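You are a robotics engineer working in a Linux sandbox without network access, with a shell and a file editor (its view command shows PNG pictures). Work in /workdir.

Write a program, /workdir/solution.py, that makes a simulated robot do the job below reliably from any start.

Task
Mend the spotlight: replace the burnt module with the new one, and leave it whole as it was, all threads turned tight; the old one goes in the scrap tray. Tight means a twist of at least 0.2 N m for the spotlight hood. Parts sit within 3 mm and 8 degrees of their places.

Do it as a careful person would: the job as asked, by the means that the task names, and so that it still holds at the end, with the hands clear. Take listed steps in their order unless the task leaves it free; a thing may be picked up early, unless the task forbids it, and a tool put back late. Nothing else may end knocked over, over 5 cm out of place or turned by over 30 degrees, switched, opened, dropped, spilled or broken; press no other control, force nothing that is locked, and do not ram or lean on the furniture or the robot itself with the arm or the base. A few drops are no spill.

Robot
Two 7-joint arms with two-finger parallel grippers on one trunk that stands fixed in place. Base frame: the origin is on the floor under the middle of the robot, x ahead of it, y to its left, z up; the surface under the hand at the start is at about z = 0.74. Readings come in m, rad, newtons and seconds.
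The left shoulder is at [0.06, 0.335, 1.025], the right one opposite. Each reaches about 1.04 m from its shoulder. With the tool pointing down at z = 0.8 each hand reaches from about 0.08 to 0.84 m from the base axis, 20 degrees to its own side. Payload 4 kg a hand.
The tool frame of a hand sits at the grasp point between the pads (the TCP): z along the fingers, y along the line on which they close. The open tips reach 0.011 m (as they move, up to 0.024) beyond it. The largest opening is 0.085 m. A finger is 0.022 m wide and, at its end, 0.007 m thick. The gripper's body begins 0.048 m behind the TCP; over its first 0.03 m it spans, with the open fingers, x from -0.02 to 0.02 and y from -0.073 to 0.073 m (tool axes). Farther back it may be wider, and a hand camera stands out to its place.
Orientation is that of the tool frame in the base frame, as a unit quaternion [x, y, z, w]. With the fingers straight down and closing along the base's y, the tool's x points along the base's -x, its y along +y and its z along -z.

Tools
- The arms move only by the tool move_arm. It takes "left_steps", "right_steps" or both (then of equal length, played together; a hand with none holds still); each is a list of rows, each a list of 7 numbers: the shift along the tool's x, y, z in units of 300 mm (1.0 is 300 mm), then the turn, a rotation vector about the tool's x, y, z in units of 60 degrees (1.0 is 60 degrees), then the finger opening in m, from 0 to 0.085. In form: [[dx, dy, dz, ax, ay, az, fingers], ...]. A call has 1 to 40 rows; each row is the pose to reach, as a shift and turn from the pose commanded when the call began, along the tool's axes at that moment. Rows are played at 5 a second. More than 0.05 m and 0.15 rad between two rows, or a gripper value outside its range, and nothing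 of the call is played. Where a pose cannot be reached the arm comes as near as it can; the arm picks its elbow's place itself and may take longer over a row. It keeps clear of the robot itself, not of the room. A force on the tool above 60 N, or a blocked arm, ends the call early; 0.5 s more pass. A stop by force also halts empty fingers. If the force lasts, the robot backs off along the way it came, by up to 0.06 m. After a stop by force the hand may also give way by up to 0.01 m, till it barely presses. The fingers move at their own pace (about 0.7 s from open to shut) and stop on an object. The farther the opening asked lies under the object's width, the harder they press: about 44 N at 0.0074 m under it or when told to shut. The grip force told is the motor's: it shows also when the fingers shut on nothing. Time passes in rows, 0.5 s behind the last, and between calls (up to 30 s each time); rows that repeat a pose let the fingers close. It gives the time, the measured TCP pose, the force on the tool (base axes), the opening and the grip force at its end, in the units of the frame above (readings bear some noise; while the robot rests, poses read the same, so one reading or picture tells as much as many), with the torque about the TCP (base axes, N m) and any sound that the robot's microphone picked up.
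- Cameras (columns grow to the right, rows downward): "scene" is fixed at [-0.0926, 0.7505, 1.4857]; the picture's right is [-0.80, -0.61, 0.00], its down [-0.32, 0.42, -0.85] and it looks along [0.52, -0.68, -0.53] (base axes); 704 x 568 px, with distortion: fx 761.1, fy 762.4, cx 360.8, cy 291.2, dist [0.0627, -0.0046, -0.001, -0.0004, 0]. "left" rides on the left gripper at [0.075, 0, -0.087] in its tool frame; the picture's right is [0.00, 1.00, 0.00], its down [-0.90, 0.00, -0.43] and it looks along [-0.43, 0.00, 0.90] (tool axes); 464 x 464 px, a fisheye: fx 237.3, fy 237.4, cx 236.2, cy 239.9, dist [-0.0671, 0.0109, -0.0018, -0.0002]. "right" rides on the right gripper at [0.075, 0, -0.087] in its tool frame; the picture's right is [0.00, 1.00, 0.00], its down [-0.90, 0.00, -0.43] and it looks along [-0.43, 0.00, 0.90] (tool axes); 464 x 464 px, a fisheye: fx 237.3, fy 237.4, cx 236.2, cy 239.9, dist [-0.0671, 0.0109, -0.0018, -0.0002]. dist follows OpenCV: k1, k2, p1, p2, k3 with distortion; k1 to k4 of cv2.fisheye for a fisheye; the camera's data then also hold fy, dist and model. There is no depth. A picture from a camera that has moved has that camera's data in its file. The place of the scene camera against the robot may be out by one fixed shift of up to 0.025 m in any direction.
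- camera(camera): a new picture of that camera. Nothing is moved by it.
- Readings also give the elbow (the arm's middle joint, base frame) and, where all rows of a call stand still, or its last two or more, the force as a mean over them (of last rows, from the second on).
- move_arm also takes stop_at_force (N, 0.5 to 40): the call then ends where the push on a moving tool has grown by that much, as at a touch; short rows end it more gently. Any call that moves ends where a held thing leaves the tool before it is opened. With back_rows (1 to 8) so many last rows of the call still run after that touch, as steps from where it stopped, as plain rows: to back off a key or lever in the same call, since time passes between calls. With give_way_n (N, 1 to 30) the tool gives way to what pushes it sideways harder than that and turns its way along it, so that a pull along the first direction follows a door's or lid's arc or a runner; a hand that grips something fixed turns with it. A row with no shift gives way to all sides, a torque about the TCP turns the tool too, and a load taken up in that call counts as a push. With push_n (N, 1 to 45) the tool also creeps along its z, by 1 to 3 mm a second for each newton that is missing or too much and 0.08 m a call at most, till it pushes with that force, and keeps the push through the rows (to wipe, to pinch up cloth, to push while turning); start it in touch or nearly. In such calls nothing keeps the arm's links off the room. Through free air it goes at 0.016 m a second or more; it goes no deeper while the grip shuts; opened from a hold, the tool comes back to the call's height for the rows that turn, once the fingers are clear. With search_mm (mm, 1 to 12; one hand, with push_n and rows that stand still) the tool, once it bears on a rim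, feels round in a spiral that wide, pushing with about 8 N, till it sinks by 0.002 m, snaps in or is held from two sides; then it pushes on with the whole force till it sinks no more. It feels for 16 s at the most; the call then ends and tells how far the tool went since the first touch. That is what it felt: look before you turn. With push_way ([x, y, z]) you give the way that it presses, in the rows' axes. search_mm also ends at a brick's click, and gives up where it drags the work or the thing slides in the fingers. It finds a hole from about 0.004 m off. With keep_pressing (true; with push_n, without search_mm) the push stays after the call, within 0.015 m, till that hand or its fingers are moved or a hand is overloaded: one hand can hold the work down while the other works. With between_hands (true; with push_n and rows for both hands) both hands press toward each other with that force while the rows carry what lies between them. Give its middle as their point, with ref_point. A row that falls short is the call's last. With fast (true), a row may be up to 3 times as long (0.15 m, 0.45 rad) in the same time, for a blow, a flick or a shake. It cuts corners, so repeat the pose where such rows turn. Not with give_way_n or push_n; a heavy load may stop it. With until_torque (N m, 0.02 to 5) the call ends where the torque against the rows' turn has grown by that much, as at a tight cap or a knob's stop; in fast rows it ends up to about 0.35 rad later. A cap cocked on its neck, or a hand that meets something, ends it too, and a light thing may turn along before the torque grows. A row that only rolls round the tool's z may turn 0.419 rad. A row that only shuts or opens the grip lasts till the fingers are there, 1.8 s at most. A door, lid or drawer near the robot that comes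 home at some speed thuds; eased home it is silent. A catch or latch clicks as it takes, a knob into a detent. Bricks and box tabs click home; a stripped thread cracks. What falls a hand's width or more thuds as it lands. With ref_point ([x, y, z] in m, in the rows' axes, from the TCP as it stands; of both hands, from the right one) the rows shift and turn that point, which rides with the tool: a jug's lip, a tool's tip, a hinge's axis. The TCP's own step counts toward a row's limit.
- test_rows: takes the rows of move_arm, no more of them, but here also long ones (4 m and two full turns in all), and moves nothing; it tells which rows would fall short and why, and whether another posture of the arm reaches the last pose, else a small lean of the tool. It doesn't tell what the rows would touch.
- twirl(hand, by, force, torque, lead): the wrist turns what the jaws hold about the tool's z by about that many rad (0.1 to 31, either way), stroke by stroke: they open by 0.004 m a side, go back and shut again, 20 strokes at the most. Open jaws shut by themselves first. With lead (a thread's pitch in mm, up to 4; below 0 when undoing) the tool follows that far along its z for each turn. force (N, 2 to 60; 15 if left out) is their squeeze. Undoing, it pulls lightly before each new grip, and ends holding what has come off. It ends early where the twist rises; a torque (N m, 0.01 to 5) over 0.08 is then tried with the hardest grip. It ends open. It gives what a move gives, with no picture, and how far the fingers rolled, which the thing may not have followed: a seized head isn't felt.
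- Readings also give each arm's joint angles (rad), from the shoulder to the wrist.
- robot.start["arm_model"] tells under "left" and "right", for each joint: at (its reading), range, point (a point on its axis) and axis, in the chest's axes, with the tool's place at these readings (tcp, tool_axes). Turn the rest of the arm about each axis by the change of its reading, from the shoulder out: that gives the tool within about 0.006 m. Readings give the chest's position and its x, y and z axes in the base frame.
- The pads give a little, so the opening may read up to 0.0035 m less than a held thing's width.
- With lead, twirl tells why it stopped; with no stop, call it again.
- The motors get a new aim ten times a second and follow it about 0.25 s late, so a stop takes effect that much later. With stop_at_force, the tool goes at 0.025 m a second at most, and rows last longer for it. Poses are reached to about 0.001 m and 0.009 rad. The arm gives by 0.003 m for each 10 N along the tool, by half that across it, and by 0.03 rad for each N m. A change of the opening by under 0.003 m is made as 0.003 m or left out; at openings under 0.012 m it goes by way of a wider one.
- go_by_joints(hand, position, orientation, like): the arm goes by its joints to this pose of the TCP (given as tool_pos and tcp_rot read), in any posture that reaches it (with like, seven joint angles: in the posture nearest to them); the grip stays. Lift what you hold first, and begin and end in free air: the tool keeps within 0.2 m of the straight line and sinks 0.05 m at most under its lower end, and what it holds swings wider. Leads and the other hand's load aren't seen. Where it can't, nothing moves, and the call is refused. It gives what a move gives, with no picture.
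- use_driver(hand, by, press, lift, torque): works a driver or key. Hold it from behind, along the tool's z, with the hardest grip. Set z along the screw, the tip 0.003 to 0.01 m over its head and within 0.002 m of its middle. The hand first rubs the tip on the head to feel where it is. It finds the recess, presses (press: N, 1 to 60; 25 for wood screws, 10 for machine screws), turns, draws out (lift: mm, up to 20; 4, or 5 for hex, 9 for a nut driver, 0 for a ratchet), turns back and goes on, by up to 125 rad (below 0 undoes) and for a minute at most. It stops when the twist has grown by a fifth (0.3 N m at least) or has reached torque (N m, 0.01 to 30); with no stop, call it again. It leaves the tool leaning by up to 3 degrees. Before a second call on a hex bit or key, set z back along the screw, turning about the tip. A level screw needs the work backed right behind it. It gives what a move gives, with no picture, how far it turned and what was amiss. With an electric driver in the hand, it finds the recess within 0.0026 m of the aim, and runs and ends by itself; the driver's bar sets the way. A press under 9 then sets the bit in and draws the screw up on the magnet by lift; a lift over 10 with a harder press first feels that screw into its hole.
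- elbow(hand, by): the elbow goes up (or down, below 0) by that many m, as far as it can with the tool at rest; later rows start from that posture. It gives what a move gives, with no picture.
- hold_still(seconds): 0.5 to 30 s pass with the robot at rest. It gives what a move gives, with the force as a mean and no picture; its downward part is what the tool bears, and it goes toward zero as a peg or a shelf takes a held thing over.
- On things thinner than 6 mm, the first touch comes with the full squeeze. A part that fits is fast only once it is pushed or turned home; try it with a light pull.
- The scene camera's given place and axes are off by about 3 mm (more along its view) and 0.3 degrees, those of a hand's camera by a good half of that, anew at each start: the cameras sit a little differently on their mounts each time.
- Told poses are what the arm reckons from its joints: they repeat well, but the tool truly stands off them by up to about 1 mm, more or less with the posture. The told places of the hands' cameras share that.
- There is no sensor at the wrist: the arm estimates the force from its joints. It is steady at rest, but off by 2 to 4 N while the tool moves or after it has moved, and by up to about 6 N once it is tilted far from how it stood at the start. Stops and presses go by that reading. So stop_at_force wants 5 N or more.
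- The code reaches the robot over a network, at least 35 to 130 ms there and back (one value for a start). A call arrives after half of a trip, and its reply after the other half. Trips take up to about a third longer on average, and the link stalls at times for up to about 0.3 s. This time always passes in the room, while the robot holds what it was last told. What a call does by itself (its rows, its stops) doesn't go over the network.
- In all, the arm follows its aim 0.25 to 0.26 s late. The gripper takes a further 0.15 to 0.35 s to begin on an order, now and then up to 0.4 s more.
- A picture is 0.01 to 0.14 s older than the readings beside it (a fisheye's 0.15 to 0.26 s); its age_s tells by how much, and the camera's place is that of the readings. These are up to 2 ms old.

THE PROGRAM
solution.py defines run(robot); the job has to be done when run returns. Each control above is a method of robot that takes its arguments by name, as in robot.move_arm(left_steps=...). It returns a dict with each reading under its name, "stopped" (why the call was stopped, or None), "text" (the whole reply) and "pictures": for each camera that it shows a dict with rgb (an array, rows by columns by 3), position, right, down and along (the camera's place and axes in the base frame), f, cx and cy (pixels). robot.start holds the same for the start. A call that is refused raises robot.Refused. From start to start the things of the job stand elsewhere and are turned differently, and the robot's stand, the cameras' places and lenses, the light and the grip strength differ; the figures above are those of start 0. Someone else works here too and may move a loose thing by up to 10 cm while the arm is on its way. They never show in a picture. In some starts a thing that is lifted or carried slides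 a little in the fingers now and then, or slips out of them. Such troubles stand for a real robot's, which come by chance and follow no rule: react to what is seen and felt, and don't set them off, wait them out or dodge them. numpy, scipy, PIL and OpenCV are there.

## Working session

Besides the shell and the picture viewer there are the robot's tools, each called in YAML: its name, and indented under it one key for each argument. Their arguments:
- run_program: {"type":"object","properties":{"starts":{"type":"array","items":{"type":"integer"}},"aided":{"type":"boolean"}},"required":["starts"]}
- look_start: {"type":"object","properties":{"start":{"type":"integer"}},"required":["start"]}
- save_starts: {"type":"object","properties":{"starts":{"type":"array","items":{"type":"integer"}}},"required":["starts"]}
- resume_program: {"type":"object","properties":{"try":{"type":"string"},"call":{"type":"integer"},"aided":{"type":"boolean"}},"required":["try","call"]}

Start 0 reads:
time: 0.0
left_tool_pos: [0.4378, 0.1402, 1.0609]
left_tcp_rot: [0.0, 1.0, 0.0, 0.0]
left_wrist_force: [0.0, 0.0, 0.0]
left_wrist_torque: [0.0, 0.0, 0.0]
left_gripper_width: 0.0852
left_finger_force: 0.1
left_joint angles: [-0.01, 0.347, -0.675, 1.47, 0.218, 1.401, 2.47]
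left_elbow: [0.1988, 0.3381, 1.4219]
right_tool_pos: [0.4765, -0.2611, 1.0914]
right_tcp_rot: [0.0, 1.0, 0.0, 0.001]
right_wrist_force: [-0.6, -0.2, 0.1]
right_wrist_torque: [0.04, -0.06, 0.0]
right_gripper_width: 0.0852
right_finger_force: 0.0
right_joint angles: [-0.593, 0.539, -1.3, 1.381, 0.518, 1.597, 2.492]
right_elbow: [0.2291, -0.4559, 1.389]
chest position: [0.0, -0.0, 1.0249]
chest axes: [[1.0, 0.0004, 0.0], [-0.0004, 1.0, 0.0], [0.0, 0.0, 1.0]]
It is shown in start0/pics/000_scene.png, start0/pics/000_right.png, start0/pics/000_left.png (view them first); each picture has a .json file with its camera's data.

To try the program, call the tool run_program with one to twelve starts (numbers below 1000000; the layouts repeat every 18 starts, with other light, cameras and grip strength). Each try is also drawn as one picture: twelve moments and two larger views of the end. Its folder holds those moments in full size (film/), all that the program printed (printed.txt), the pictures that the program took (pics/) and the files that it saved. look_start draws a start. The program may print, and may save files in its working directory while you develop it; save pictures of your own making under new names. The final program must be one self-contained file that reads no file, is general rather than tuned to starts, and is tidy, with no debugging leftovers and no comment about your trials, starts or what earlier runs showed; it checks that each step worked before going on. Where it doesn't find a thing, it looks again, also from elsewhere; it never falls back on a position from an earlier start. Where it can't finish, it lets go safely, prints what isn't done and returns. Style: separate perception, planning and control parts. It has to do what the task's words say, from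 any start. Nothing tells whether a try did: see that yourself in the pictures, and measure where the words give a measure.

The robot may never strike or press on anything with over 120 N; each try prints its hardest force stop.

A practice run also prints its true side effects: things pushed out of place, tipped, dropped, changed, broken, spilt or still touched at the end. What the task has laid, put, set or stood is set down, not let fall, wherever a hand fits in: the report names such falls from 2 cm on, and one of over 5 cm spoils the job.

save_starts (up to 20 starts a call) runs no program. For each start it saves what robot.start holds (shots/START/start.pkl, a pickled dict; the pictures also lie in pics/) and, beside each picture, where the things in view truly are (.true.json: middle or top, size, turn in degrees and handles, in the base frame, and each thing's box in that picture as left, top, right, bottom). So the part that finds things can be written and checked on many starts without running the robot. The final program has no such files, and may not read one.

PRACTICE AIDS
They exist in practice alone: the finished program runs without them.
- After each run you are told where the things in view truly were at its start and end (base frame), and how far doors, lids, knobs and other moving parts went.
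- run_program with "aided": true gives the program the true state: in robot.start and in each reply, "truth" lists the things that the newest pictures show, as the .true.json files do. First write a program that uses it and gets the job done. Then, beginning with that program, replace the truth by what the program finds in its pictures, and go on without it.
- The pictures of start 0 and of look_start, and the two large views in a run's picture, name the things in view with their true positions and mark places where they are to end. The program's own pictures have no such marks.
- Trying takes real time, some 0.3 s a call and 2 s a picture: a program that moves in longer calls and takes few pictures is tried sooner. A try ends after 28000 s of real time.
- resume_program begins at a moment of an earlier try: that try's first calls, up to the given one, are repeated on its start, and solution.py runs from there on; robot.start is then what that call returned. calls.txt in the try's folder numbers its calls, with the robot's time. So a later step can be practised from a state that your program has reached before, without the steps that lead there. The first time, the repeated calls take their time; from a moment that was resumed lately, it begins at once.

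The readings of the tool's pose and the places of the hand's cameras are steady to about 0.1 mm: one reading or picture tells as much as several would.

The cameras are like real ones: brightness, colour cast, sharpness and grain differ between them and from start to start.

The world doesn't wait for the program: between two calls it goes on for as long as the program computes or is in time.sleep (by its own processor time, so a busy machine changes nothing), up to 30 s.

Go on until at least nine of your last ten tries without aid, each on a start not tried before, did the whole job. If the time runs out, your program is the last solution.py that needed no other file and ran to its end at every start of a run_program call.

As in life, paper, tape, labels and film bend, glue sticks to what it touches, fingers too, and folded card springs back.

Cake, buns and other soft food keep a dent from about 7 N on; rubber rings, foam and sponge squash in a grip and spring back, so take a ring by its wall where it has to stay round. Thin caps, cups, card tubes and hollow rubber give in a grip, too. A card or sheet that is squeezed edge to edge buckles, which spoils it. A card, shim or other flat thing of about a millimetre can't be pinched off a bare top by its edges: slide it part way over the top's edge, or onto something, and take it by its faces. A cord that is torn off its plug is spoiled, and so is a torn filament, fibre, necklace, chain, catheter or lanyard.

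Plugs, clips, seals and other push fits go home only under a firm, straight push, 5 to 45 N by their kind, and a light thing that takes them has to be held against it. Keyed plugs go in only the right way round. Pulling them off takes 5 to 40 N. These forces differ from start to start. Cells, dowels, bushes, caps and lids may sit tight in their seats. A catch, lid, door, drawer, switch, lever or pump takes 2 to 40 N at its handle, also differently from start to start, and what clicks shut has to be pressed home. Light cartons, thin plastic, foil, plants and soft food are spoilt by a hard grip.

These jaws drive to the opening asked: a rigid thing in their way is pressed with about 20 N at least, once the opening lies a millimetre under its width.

```bash
cd /workdir; ls -laR . | head -50; cat start0/pics/*.json; nproc; free -g; python3 -c "import cv2, scipy, numpy; print(cv2.__version__, scipy.__version__, numpy.__version__)"
```

```text
.:
total 16
drwxr-xr-x  4 agent agent 4096 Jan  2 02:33 .
drwxr-xr-x 22 root  root  4096 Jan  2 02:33 ..
drwxr-xr-x  2 agent agent 4096 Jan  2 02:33 pics
drwxr-xr-x  3 agent agent 4096 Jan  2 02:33 start0

./pics:
total 8
drwxr-xr-x 2 agent agent 4096 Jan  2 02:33 .
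drwxr-xr-x 4 agent agent 4096 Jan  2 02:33 ..

./start0:
total 12
drwxr-xr-x 3 agent agent 4096 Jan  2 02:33 .
drwxr-xr-x 4 agent agent 4096 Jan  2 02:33 ..
drwxr-xr-x 2 agent agent 4096 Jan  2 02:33 pics

./start0/pics:
total 1148
drwxr-xr-x 2 agent agent   4096 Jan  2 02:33 .
drwxr-xr-x 3 agent agent   4096 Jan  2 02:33 ..
-rw-r--r-- 1 agent agent    273 Jan  1  1970 000_left.json
-rw-r--r-- 1 agent agent 318969 Jan  1  1970 000_left.png
-rw-r--r-- 1 agent agent    272 Jan  1  1970 000_right.json
-rw-r--r-- 1 agent agent 320603 Jan  1  1970 000_right.png
-rw-r--r-- 1 agent agent    278 Jan  1  1970 000_scene.json
-rw-r--r-- 1 agent agent 508144 Jan  1  1970 000_scene.png
{"position": [0.3622, 0.1399, 1.1481], "right": [-0.0008, 1.0, 0.0004], "down": [0.9026, 0.0005, 0.4307], "along": [0.4307, 0.0008, -0.9026], "f": 237.3, "cx": 236.2, "cy": 239.9, "fy": 237.4, "dist": [-0.0671, 0.0109, -0.0018, -0.0002], "model": "fisheye", "age_s": 0.196}{"position": [0.4012, -0.2618, 1.1786], "right": [-0.0018, 1.0, 0.0005], "down": [0.9019, 0.0014, 0.432], "along": [0.432, 0.0011, -0.9019], "f": 237.3, "cx": 236.2, "cy": 239.9, "fy": 237.4, "dist": [-0.0671, 0.0109, -0.0018, -0.0002], "model": "fisheye", "age_s": 0.182}{"position": [-0.0926, 0.7505, 1.4857], "right": [-0.7952, -0.6064, 0.0], "down": [-0.3193, 0.4187, -0.8501], "along": [0.5155, -0.676, -0.5266], "f": 761.1, "cx": 360.8, "cy": 291.2, "fy": 762.4, "dist": [0.0627, -0.0046, -0.001, -0.0004, 0], "model": "radial", "age_s": 0.083}2
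               total        used        free      shared  buff/cache   available
Mem:               3           0           3           0           0           3
Swap:              0           0           0
4.12.0 1.16.1 2.3.5
```

View /workdir/start0/pics/000_scene.png

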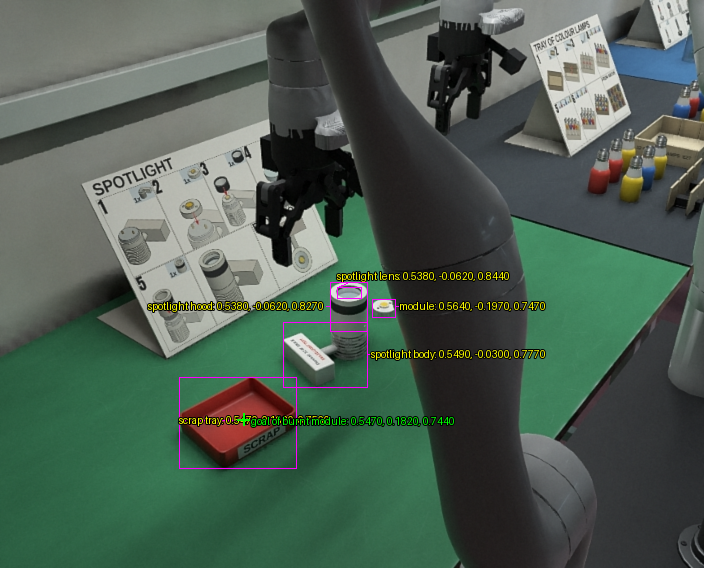

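View /workdir/start0/pics/000_right.png

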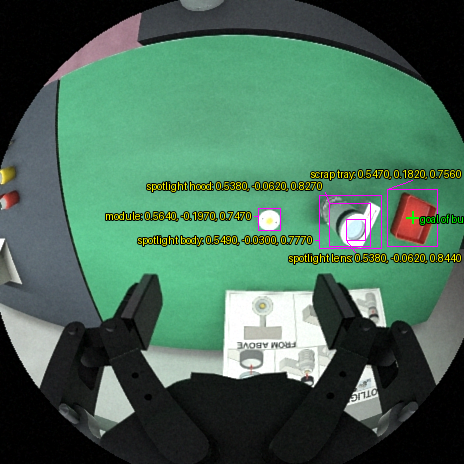

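View /workdir/start0/pics/000_left.png

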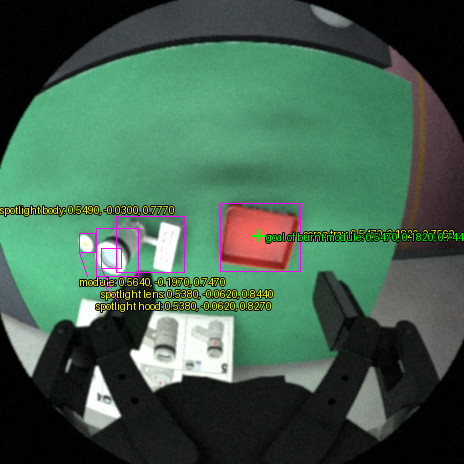

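save_starts:
  starts: [0,1,2,3,4,5,6,7,8,9,10,11,12,13,14,15,16,17]

```text
shots/0: start.pkl, pics/000_scene.true.json, pics/000_right.true.json, pics/000_left.true.json
shots/1: start.pkl, pics/000_scene.true.json, pics/000_right.true.json, pics/000_left.true.json
shots/2: start.pkl, pics/000_scene.true.json, pics/000_right.true.json, pics/000_left.true.json
shots/3: start.pkl, pics/000_scene.true.json, pics/000_right.true.json, pics/000_left.true.json
shots/4: start.pkl, pics/000_scene.true.json, pics/000_right.true.json, pics/000_left.true.json
shots/5: start.pkl, pics/000_scene.true.json, pics/000_right.true.json, pics/000_left.true.json
shots/6: start.pkl, pics/000_scene.true.json, pics/000_right.true.json, pics/000_left.true.json
shots/7: start.pkl, pics/000_scene.true.json, pics/000_right.true.json, pics/000_left.true.json
shots/8: start.pkl, pics/000_scene.true.json, pics/000_right.true.json, pics/000_left.true.json
shots/9: start.pkl, pics/000_scene.true.json, pics/000_right.true.json, pics/000_left.true.json
shots/10: start.pkl, pics/000_scene.true.json, pics/000_right.true.json, pics/000_left.true.json
shots/11: start.pkl, pics/000_scene.true.json, pics/000_right.true.json, pics/000_left.true.json
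shots/12: start.pkl, pics/000_scene.true.json, pics/000_right.true.json, pics/000_left.true.json
shots/13: start.pkl, pics/000_scene.true.json, pics/000_right.true.json, pics/000_left.true.json
shots/14: start.pkl, pics/000_scene.true.json, pics/000_right.true.json, pics/000_left.true.json
shots/15: start.pkl, pics/000_scene.true.json, pics/000_right.true.json, pics/000_left.true.json
shots/16: start.pkl, pics/000_scene.true.json, pics/000_right.true.json, pics/000_left.true.json
shots/17: start.pkl, pics/000_scene.true.json, pics/000_right.true.json, pics/000_left.true.json
```

```bash
cd /workdir; ls -R shots | head -30; ls pics | head; cat shots/0/pics/*scene*.true.json; python3 - <<'E'
import pickle
d=pickle.load(open('shots/0/start.pkl','rb'))
for k,v in d.items():
    if k=='pictures':
        for c,p in v.items(): print(c,{a:(b if a!='rgb' else b.shape) for a,b in p.items()})
    else: print(k,v)
E
```

```text
shots:
0
1
10
11
12
13
14
15
16
17
2
3
4
5
6
7
8
9

shots/0:
pics
start.pkl

shots/0/pics:
000_left.json
000_left.png
000_left.true.json
000_right.json
000_right.png
{"time_s": 0.0, "things": [{"name": "spotlight body", "centre": [0.549, -0.03, 0.777], "size": [0.1, 0.125, 0.075], "yaw": -18.0, "tilt": 0, "foot_top_z": [0.74, 0.815], "box": [283, 322, 367, 387]}, {"name": "module", "centre": [0.564, -0.197, 0.747], "size": [0.042, 0.042, 0.014], "yaw": 76.0, "tilt": 0, "foot_top_z": [0.74, 0.754], "box": [372, 299, 395, 317]}, {"name": "spotlight lens", "centre": [0.538, -0.062, 0.844], "size": [0.047, 0.047, 0.012], "yaw": -18.0, "tilt": 0, "foot_top_z": [0.837, 0.85], "box": [337, 287, 361, 298]}, {"name": "spotlight hood", "centre": [0.538, -0.062, 0.827], "size": [0.058, 0.058, 0.055], "yaw": -18.0, "tilt": 0, "foot_top_z": [0.8, 0.855], "box": [330, 282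, 367, 331]}, {"name": "scrap tray", "top": [0.547, 0.182, 0.744], "size": [0.12, 0.1], "yaw": -100.0}, {"name": "scrap tray", "centre": [0.547, 0.182, 0.756], "size": [0.13, 0.11, 0.032], "yaw": -100.0, "tilt": 0, "foot_top_z": [0.74, 0.772], "box": [179, 377, 296, 468]}]}stopped None
text time: 0.0
left_tool_pos: [0.4378, 0.1402, 1.0609]
left_tcp_rot: [0.0, 1.0, 0.0, 0.0]
left_wrist_force: [0.0, 0.0, 0.0]
left_wrist_torque: [0.0, 0.0, 0.0]
left_gripper_width: 0.0852
left_finger_force: 0.1
left_joint angles: [-0.01, 0.347, -0.675, 1.47, 0.218, 1.401, 2.47]
left_elbow: [0.1988, 0.3381, 1.4219]
right_tool_pos: [0.4765, -0.2611, 1.0914]
right_tcp_rot: [0.0, 1.0, 0.0, 0.001]
right_wrist_force: [-0.6, -0.2, 0.1]
right_wrist_torque: [0.04, -0.06, 0.0]
right_gripper_width: 0.0852
right_finger_force: 0.0
right_joint angles: [-0.593, 0.539, -1.3, 1.381, 0.518, 1.597, 2.492]
right_elbow: [0.2291, -0.4559, 1.389]
chest position: [0.0, -0.0, 1.0249]
chest axes: [[1.0, 0.0004, 0.0], [-0.0004, 1.0, 0.0], [0.0, 0.0, 1.0]]
time 0.0
left_tool_pos [0.4378, 0.1402, 1.0609]
left_tcp_rot [0.0, 1.0, 0.0, 0.0]
left_wrist_force [0.0, 0.0, 0.0]
left_wrist_torque [0.0, 0.0, 0.0]
left_gripper_width 0.0852
left_finger_force 0.1
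left_joint angles [-0.01, 0.347, -0.675, 1.47, 0.218, 1.401, 2.47]
left_elbow [0.1988, 0.3381, 1.4219]
right_tool_pos [0.4765, -0.2611, 1.0914]
right_tcp_rot [0.0, 1.0, 0.0, 0.001]
right_wrist_force [-0.6, -0.2, 0.1]
right_wrist_torque [0.04, -0.06, 0.0]
right_gripper_width 0.0852
right_finger_force 0.0
right_joint angles [-0.593, 0.539, -1.3, 1.381, 0.518, 1.597, 2.492]
right_elbow [0.2291, -0.4559, 1.389]
chest position [0.0, -0.0, 1.0249]
chest axes [[1.0, 0.0004, 0.0], [-0.0004, 1.0, 0.0], [0.0, 0.0, 1.0]]
scene {'position': array([-0.0926,  0.7505,  1.4857]), 'right': array([-0.7952, -0.6064,  0.    ]), 'down': array([-0.3193,  0.4187, -0.8501]), 'along': array([ 0.5155, -0.676 , -0.5266]), 'f': 761.1, 'cx': 360.8, 'cy': 291.2, 'fy': 762.4, 'dist': array([ 0.0627, -0.0046, -0.001 , -0.0004,  0.    ]), 'model': 'radial', 'age_s': 0.083, 'rgb': (568, 704, 3)}
right {'position': array([ 0.4012, -0.2618,  1.1786]), 'right': array([-1.8e-03,  1.0e+00,  5.0e-04]), 'down': array([0.9019, 0.0014, 0.432 ]), 'along': array([ 0.432 ,  0.0011, -0.9019]), 'f': 237.3, 'cx': 236.2, 'cy': 239.9, 'fy': 237.4, 'dist': array([-0.0671,  0.0109, -0.0018, -0.0002]), 'model': 'fisheye', 'age_s': 0.182, 'rgb': (464, 464, 3)}
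left {'position': array([0.3622, 0.1399, 1.1481]), 'right': array([-8.e-04,  1.e+00,  4.e-04]), 'down': array([9.026e-01, 5.000e-04, 4.307e-01]), 'along': array([ 4.307e-01,  8.000e-04, -9.026e-01]), 'f': 237.3, 'cx': 236.2, 'cy': 239.9, 'fy': 237.4, 'dist': array([-0.0671,  0.0109, -0.0018, -0.0002]), 'model': 'fisheye', 'age_s': 0.196, 'rgb': (464, 464, 3)}
arm_model {'left': {'at': [-0.01065, 0.3468, -0.67562, 1.46887, 0.21764, 1.40185, 2.46982], 'range': [[-3.05433, 3.05433], [-2.19911, 2.19911], [-3.05433, 3.05433], [0.03491, 2.53073], [-3.05433, 3.05433], [-2.04204, 2.04204], [-3.05433, 3.05433]], 'point': [[0.06, 0.33, -0.1284], [0.0599, 0.3354, 0.0], [0.1314, 0.3425, 0.1979], [0.1992, 0.3383, 0.3971], [0.3562, 0.2053, 0.3634], [0.4378, 0.1401, 0.3456], [0.4378, 0.14, 0.1781]], 'axis': [[0.0, 0.0, -1.0], [-0.0107, 0.9999, 0.0], [0.3399, 0.0036, 0.9405], [0.5798, 0.7866, -0.2126], [0.7713, -0.6139, -0.1681], [0.6228, 0.7823, 0.0004], [0.0003, 0.0002, -1.0]], 'slides': [False, False, False, False, False, False, False], 'tcp': [0.4378, 0.1401, 0.0361], 'tool_axes': [[-1.0, 0.0007, -0.0003], [0.0007, 1.0, 0.0002], [0.0003, 0.0002, -1.0]]}, 'right': {'at': [-0.59341, 0.53948, -1.30062, 1.37968, 0.51871, 1.5975, 2.49303], 'range': [[-3.05433, 3.05433], [-2.19911, 2.19911], [-3.05433, 3.05433], [0.03491, 2.53073], [-3.05433, 3.05433], [-2.04204, 2.04204], [-3.05433, 3.05433]], 'point': [[0.06, -0.33, -0.1284], [0.057, -0.3345, 0.0], [0.143, -0.4002, 0.1805], [0.2292, -0.4563, 0.3642], [0.3918, -0.326, 0.3732], [0.476, -0.2619, 0.3762], [0.4762, -0.2616, 0.2087]], 'axis': [[0.0, 0.0, 1.0], [0.5592, 0.829, 0.0], [-0.4259, 0.2873, -0.858], [-0.5362, 0.6837, 0.4951], [-0.7964, -0.6041, -0.0283], [-0.6043, 0.7967, -0.0006], [-0.0017, -0.0005, 1.0]], 'slides': [False, False, False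, False, False, False, False], 'tcp': [0.4764, -0.2616, 0.0667], 'tool_axes': [[-1.0, -0.0003, -0.0017], [-0.0003, 1.0, 0.0005], [0.0017, 0.0005, -1.0]]}}
```

```bash
cd /workdir; python3 - <<'E'
import pickle,json,numpy as np
from PIL import Image
for s in range(18):
    d=pickle.load(open(f'shots/{s}/start.pkl','rb'))
    th={}
    for c in ('scene','left','right'):
        for t in json.load(open(f'shots/{s}/pics/000_{c}.true.json'))['things']:
            if 'centre' in t: th[t['name']]=t
    print(s,d['left_tool_pos'],d['right_tool_pos'],d['chest position'],d['pictures']['scene']['position'])
    for n,t in th.items(): print('    ',n,t['centre'],t['size'],t['yaw'],t['foot_top_z'])
for k in range(3):
    im=Image.new('RGB',(704*3,568*2))
    for i in range(6):
        d=pickle.load(open(f'shots/{k*6+i}/start.pkl','rb'))
        im.paste(Image.fromarray(d['pictures']['scene']['rgb']),((i%3)*704,(i//3)*568))
    im.save(f'/tmp/m{k}.png')
E
```

```text
0 [0.4378, 0.1402, 1.0609] [0.4765, -0.2611, 1.0914] [0.0, -0.0, 1.0249] [-0.0926  0.7505  1.4857]
     spotlight body [0.549, -0.03, 0.777] [0.1, 0.125, 0.075] -18.0 [0.74, 0.815]
     module [0.564, -0.197, 0.747] [0.042, 0.042, 0.014] 76.0 [0.74, 0.754]
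     spotlight lens [0.538, -0.062, 0.844] [0.047, 0.047, 0.012] -18.0 [0.837, 0.85]
     spotlight hood [0.538, -0.062, 0.827] [0.058, 0.058, 0.055] -18.0 [0.8, 0.855]
     scrap tray [0.547, 0.182, 0.756] [0.13, 0.11, 0.032] -100.0 [0.74, 0.772]
1 [0.4996, 0.2133, 1.008] [0.5181, -0.1635, 1.0376] [0.0001, 0.0002, 1.0249] [ 0.1535 -0.3108  1.4383]
     spotlight body [0.584, 0.048, 0.777] [0.1, 0.125, 0.075] -39.0 [0.74, 0.815]
     module [0.541, -0.113, 0.747] [0.042, 0.042, 0.014] -22.0 [0.74, 0.754]
     spotlight lens [0.563, 0.022, 0.844] [0.047, 0.047, 0.012] -39.0 [0.837, 0.85]
     spotlight hood [0.563, 0.022, 0.827] [0.058, 0.058, 0.055] -39.0 [0.8, 0.855]
     scrap tray [0.582, 0.285, 0.756] [0.13, 0.11, 0.032] -52.0 [0.74, 0.772]
     leaflet [0.865, 0.103, 0.873] [0.42, 0.193, 0.265] -94.0 [0.74, 1.005]
2 [0.4353, 0.1485, 1.0626] [0.4723, -0.2693, 1.0419] [-0.0001, 0.0001, 1.0248] [0.3145 0.6353 1.8575]
     spotlight body [0.676, -0.018, 0.777] [0.1, 0.125, 0.075] -46.0 [0.74, 0.815]
     module [0.624, -0.186, 0.747] [0.042, 0.042, 0.014] -141.0 [0.74, 0.754]
     spotlight lens [0.652, -0.041, 0.844] [0.047, 0.047, 0.012] -46.0 [0.837, 0.85]
     spotlight hood [0.652, -0.041, 0.827] [0.058, 0.058, 0.055] -46.0 [0.8, 0.855]
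3 [0.4556, 0.0629, 1.1154] [0.419, -0.347, 1.1041] [0.0, 0.0001, 1.0248] [0.3911 0.604  1.4349]
     spotlight body [0.621, -0.199, 0.777] [0.1, 0.125, 0.075] -39.0 [0.74, 0.815]
     module [0.65, -0.066, 0.747] [0.042, 0.042, 0.014] -91.0 [0.74, 0.754]
     spotlight lens [0.6, -0.225, 0.844] [0.047, 0.047, 0.012] -39.0 [0.837, 0.85]
     spotlight hood [0.6, -0.225, 0.827] [0.058, 0.058, 0.055] -39.0 [0.8, 0.855]
     scrap tray [0.601, 0.232, 0.756] [0.13, 0.11, 0.032] -110.0 [0.74, 0.772]
4 [0.5116, 0.1833, 1.0108] [0.3948, -0.2361, 1.106] [-0.0, -0.0, 1.0247] [ 0.3481 -0.482   1.5935]
     spotlight body [0.711, -0.113, 0.777] [0.1, 0.125, 0.075] -78.0 [0.74, 0.815]
     module [0.45, -0.104, 0.747] [0.042, 0.042, 0.014] -32.0 [0.74, 0.754]
     spotlight lens [0.678, -0.12, 0.844] [0.047, 0.047, 0.012] -78.0 [0.837, 0.85]
     spotlight hood [0.678, -0.12, 0.827] [0.058, 0.058, 0.055] -78.0 [0.8, 0.855]
     scrap tray [0.692, 0.117, 0.756] [0.13, 0.11, 0.032] 105.0 [0.74, 0.772]
5 [0.5022, 0.2076, 1.0149] [0.5107, -0.1853, 1.0279] [-0.0001, 0.0001, 1.0247] [ 0.3419 -0.5428  1.4221]
     spotlight body [0.541, -0.038, 0.777] [0.1, 0.125, 0.075] -76.0 [0.74, 0.815]
     module [0.695, -0.174, 0.747] [0.042, 0.042, 0.014] -179.0 [0.74, 0.754]
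     spotlight lens [0.508, -0.046, 0.844] [0.047, 0.047, 0.012] -76.0 [0.837, 0.85]
     spotlight hood [0.508, -0.046, 0.827] [0.058, 0.058, 0.055] -76.0 [0.8, 0.855]
     scrap tray [0.614, 0.273, 0.756] [0.13, 0.11, 0.032] -125.0 [0.74, 0.772]
     leaflet [0.872, 0.003, 0.873] [0.42, 0.193, 0.265] -89.0 [0.74, 1.005]
6 [0.5176, 0.1629, 1.0311] [0.4748, -0.2642, 1.0717] [0.0, -0.0, 1.0248] [ 0.333  -0.5766  1.398 ]
     spotlight body [0.676, -0.115, 0.777] [0.1, 0.125, 0.075] -109.0 [0.74, 0.815]
     module [0.555, -0.059, 0.747] [0.042, 0.042, 0.014] 98.0 [0.74, 0.754]
     spotlight lens [0.644, -0.104, 0.844] [0.047, 0.047, 0.012] -109.0 [0.837, 0.85]
     spotlight hood [0.644, -0.104, 0.827] [0.058, 0.058, 0.055] -109.0 [0.8, 0.855]
     scrap tray [0.622, 0.197, 0.756] [0.13, 0.11, 0.032] -56.0 [0.74, 0.772]
7 [0.4943, 0.2259, 1.0212] [0.5033, -0.2061, 1.0415] [-0.0, 0.0, 1.0246] [ 0.3846 -0.576   1.4197]
     spotlight body [0.544, -0.004, 0.777] [0.1, 0.125, 0.075] -126.0 [0.74, 0.815]
     module [0.562, -0.161, 0.747] [0.042, 0.042, 0.014] 108.0 [0.74, 0.754]
     spotlight lens [0.517, 0.015, 0.844] [0.047, 0.047, 0.012] -126.0 [0.837, 0.85]
     spotlight hood [0.517, 0.015, 0.827] [0.058, 0.058, 0.055] -126.0 [0.8, 0.855]
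     scrap tray [0.553, 0.267, 0.756] [0.13, 0.11, 0.032] -54.0 [0.74, 0.772]
     leaflet [0.831, -0.05, 0.873] [0.42, 0.193, 0.265] -87.0 [0.74, 1.005]
8 [0.4676, 0.277, 1.086] [0.4392, -0.1332, 1.1113] [0.0001, 0.0, 1.0248] [ 0.3982 -0.3796  1.5765]
     spotlight body [0.576, -0.019, 0.777] [0.1, 0.125, 0.075] -161.0 [0.74, 0.815]
     module [0.742, 0.043, 0.747] [0.042, 0.042, 0.014] 110.0 [0.74, 0.754]
     spotlight lens [0.565, 0.012, 0.844] [0.047, 0.047, 0.012] -161.0 [0.837, 0.85]
     spotlight hood [0.565, 0.012, 0.827] [0.058, 0.058, 0.055] -161.0 [0.8, 0.855]
     scrap tray [0.664, 0.264, 0.756] [0.13, 0.11, 0.032] -64.0 [0.74, 0.772]
9 [0.4499, 0.0946, 1.0418] [0.467, -0.2775, 1.022] [-0.0, -0.0001, 1.0248] [ 0.2296 -0.7054  1.8356]
     spotlight body [0.682, -0.108, 0.777] [0.1, 0.125, 0.075] -101.0 [0.74, 0.815]
     module [0.569, -0.371, 0.747] [0.042, 0.042, 0.014] -38.0 [0.74, 0.754]
     spotlight lens [0.649, -0.102, 0.844] [0.047, 0.047, 0.012] -101.0 [0.837, 0.85]
     spotlight hood [0.649, -0.102, 0.827] [0.058, 0.058, 0.055] -101.0 [0.8, 0.855]
     scrap tray [0.587, 0.169, 0.756] [0.13, 0.11, 0.032] -85.0 [0.74, 0.772]
10 [0.5017, 0.2084, 1.0504] [0.4299, -0.1632, 1.0613] [0.0001, 0.0, 1.0247] [ 0.4803 -0.5395  1.4208]
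     spotlight body [0.682, 0.033, 0.777] [0.1, 0.125, 0.075] -93.0 [0.74, 0.815]
     module [0.737, -0.116, 0.747] [0.042, 0.042, 0.014] -115.0 [0.74, 0.754]
     spotlight lens [0.649, 0.034, 0.844] [0.047, 0.047, 0.012] -93.0 [0.837, 0.85]
     spotlight hood [0.649, 0.034, 0.827] [0.058, 0.058, 0.055] -93.0 [0.8, 0.855]
     scrap tray [0.757, 0.233, 0.756] [0.13, 0.11, 0.032] -60.0 [0.74, 0.772]
11 [0.4966, 0.372, 1.0646] [0.4525, -0.0827, 1.0852] [0.0, -0.0001, 1.0249] [ 0.1558 -0.6437  1.6347]
     spotlight body [0.743, 0.112, 0.777] [0.1, 0.125, 0.075] -69.0 [0.74, 0.815]
     module [0.682, -0.094, 0.747] [0.042, 0.042, 0.014] -40.0 [0.74, 0.754]
     spotlight lens [0.712, 0.1, 0.844] [0.047, 0.047, 0.012] -69.0 [0.837, 0.85]
     spotlight hood [0.712, 0.1, 0.827] [0.058, 0.058, 0.055] -69.0 [0.8, 0.855]
     scrap tray [0.67, 0.312, 0.756] [0.13, 0.11, 0.032] -60.0 [0.74, 0.772]
12 [0.4419, 0.1269, 1.0991] [0.4412, -0.3168, 1.0883] [-0.0001, -0.0, 1.0248] [0.3651 0.6503 1.3726]
     spotlight body [0.669, -0.139, 0.777] [0.1, 0.125, 0.075] -118.0 [0.74, 0.815]
     module [0.477, -0.265, 0.747] [0.042, 0.042, 0.014] -60.0 [0.74, 0.754]
     spotlight lens [0.639, -0.124, 0.844] [0.047, 0.047, 0.012] -118.0 [0.837, 0.85]
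     spotlight hood [0.639, -0.124, 0.827] [0.058, 0.058, 0.055] -118.0 [0.8, 0.855]
13 [0.4323, 0.1573, 1.0509] [0.4818, -0.2512, 1.0344] [-0.0001, -0.0001, 1.0249] [ 0.3955 -0.6923  1.3605]
     spotlight body [0.512, -0.009, 0.777] [0.1, 0.125, 0.075] -102.0 [0.74, 0.815]
     module [0.614, -0.251, 0.747] [0.042, 0.042, 0.014] 7.0 [0.74, 0.754]
     spotlight lens [0.479, -0.002, 0.844] [0.047, 0.047, 0.012] -102.0 [0.837, 0.85]
     spotlight hood [0.479, -0.002, 0.827] [0.058, 0.058, 0.055] -102.0 [0.8, 0.855]
     scrap tray [0.5, 0.163, 0.756] [0.13, 0.11, 0.032] -98.0 [0.74, 0.772]
     leaflet [0.803, -0.087, 0.873] [0.42, 0.193, 0.265] -80.0 [0.74, 1.005]
14 [0.4392, 0.1361, 1.0659] [0.4277, -0.1689, 1.1142] [0.0002, 0.0001, 1.0247] [ 0.3934 -0.0674  1.7014]
     spotlight body [0.526, -0.075, 0.777] [0.1, 0.125, 0.075] -157.0 [0.74, 0.815]
     module [0.721, -0.149, 0.747] [0.042, 0.042, 0.014] 31.0 [0.74, 0.754]
     spotlight lens [0.513, -0.044, 0.844] [0.047, 0.047, 0.012] -157.0 [0.837, 0.85]
     spotlight hood [0.513, -0.044, 0.827] [0.058, 0.058, 0.055] -157.0 [0.8, 0.855]
     scrap tray [0.639, 0.159, 0.756] [0.13, 0.11, 0.032] -91.0 [0.74, 0.772]
15 [0.4124, 0.2034, 1.0895] [0.4934, -0.2278, 1.061] [-0.0, 0.0001, 1.0248] [ 0.4867 -0.5817  1.3804]
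     spotlight body [0.647, -0.011, 0.777] [0.1, 0.125, 0.075] -48.0 [0.74, 0.815]
     module [0.57, -0.181, 0.747] [0.042, 0.042, 0.014] 85.0 [0.74, 0.754]
     spotlight lens [0.622, -0.034, 0.844] [0.047, 0.047, 0.012] -48.0 [0.837, 0.85]
     spotlight hood [0.622, -0.034, 0.827] [0.058, 0.058, 0.055] -48.0 [0.8, 0.855]
     scrap tray [0.616, 0.32, 0.756] [0.13, 0.11, 0.032] -84.0 [0.74, 0.772]
16 [0.5245, 0.1444, 1.0185] [0.4574, -0.2928, 1.0833] [-0.0, -0.0002, 1.0248] [ 0.3519 -0.1655  1.7056]
     spotlight body [0.566, -0.049, 0.777] [0.1, 0.125, 0.075] -64.0 [0.74, 0.815]
     module [0.661, -0.198, 0.747] [0.042, 0.042, 0.014] 82.0 [0.74, 0.754]
     spotlight lens [0.536, -0.064, 0.844] [0.047, 0.047, 0.012] -64.0 [0.837, 0.85]
     spotlight hood [0.536, -0.064, 0.827] [0.058, 0.058, 0.055] -64.0 [0.8, 0.855]
     scrap tray [0.727, 0.171, 0.756] [0.13, 0.11, 0.032] -98.0 [0.74, 0.772]
17 [0.429, 0.1662, 1.0678] [0.4066, -0.215, 1.1084] [0.0001, 0.0001, 1.0248] [ 0.2329 -0.6442  1.898 ]
     spotlight body [0.635, -0.034, 0.777] [0.1, 0.125, 0.075] -103.0 [0.74, 0.815]
     module [0.495, -0.183, 0.747] [0.042, 0.042, 0.014] -26.0 [0.74, 0.754]
     spotlight lens [0.602, -0.026, 0.844] [0.047, 0.047, 0.012] -103.0 [0.837, 0.85]
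     spotlight hood [0.602, -0.026, 0.827] [0.058, 0.058, 0.055] -103.0 [0.8, 0.855]
     scrap tray [0.681, 0.23, 0.756] [0.13, 0.11, 0.032] -126.0 [0.74, 0.772]
```

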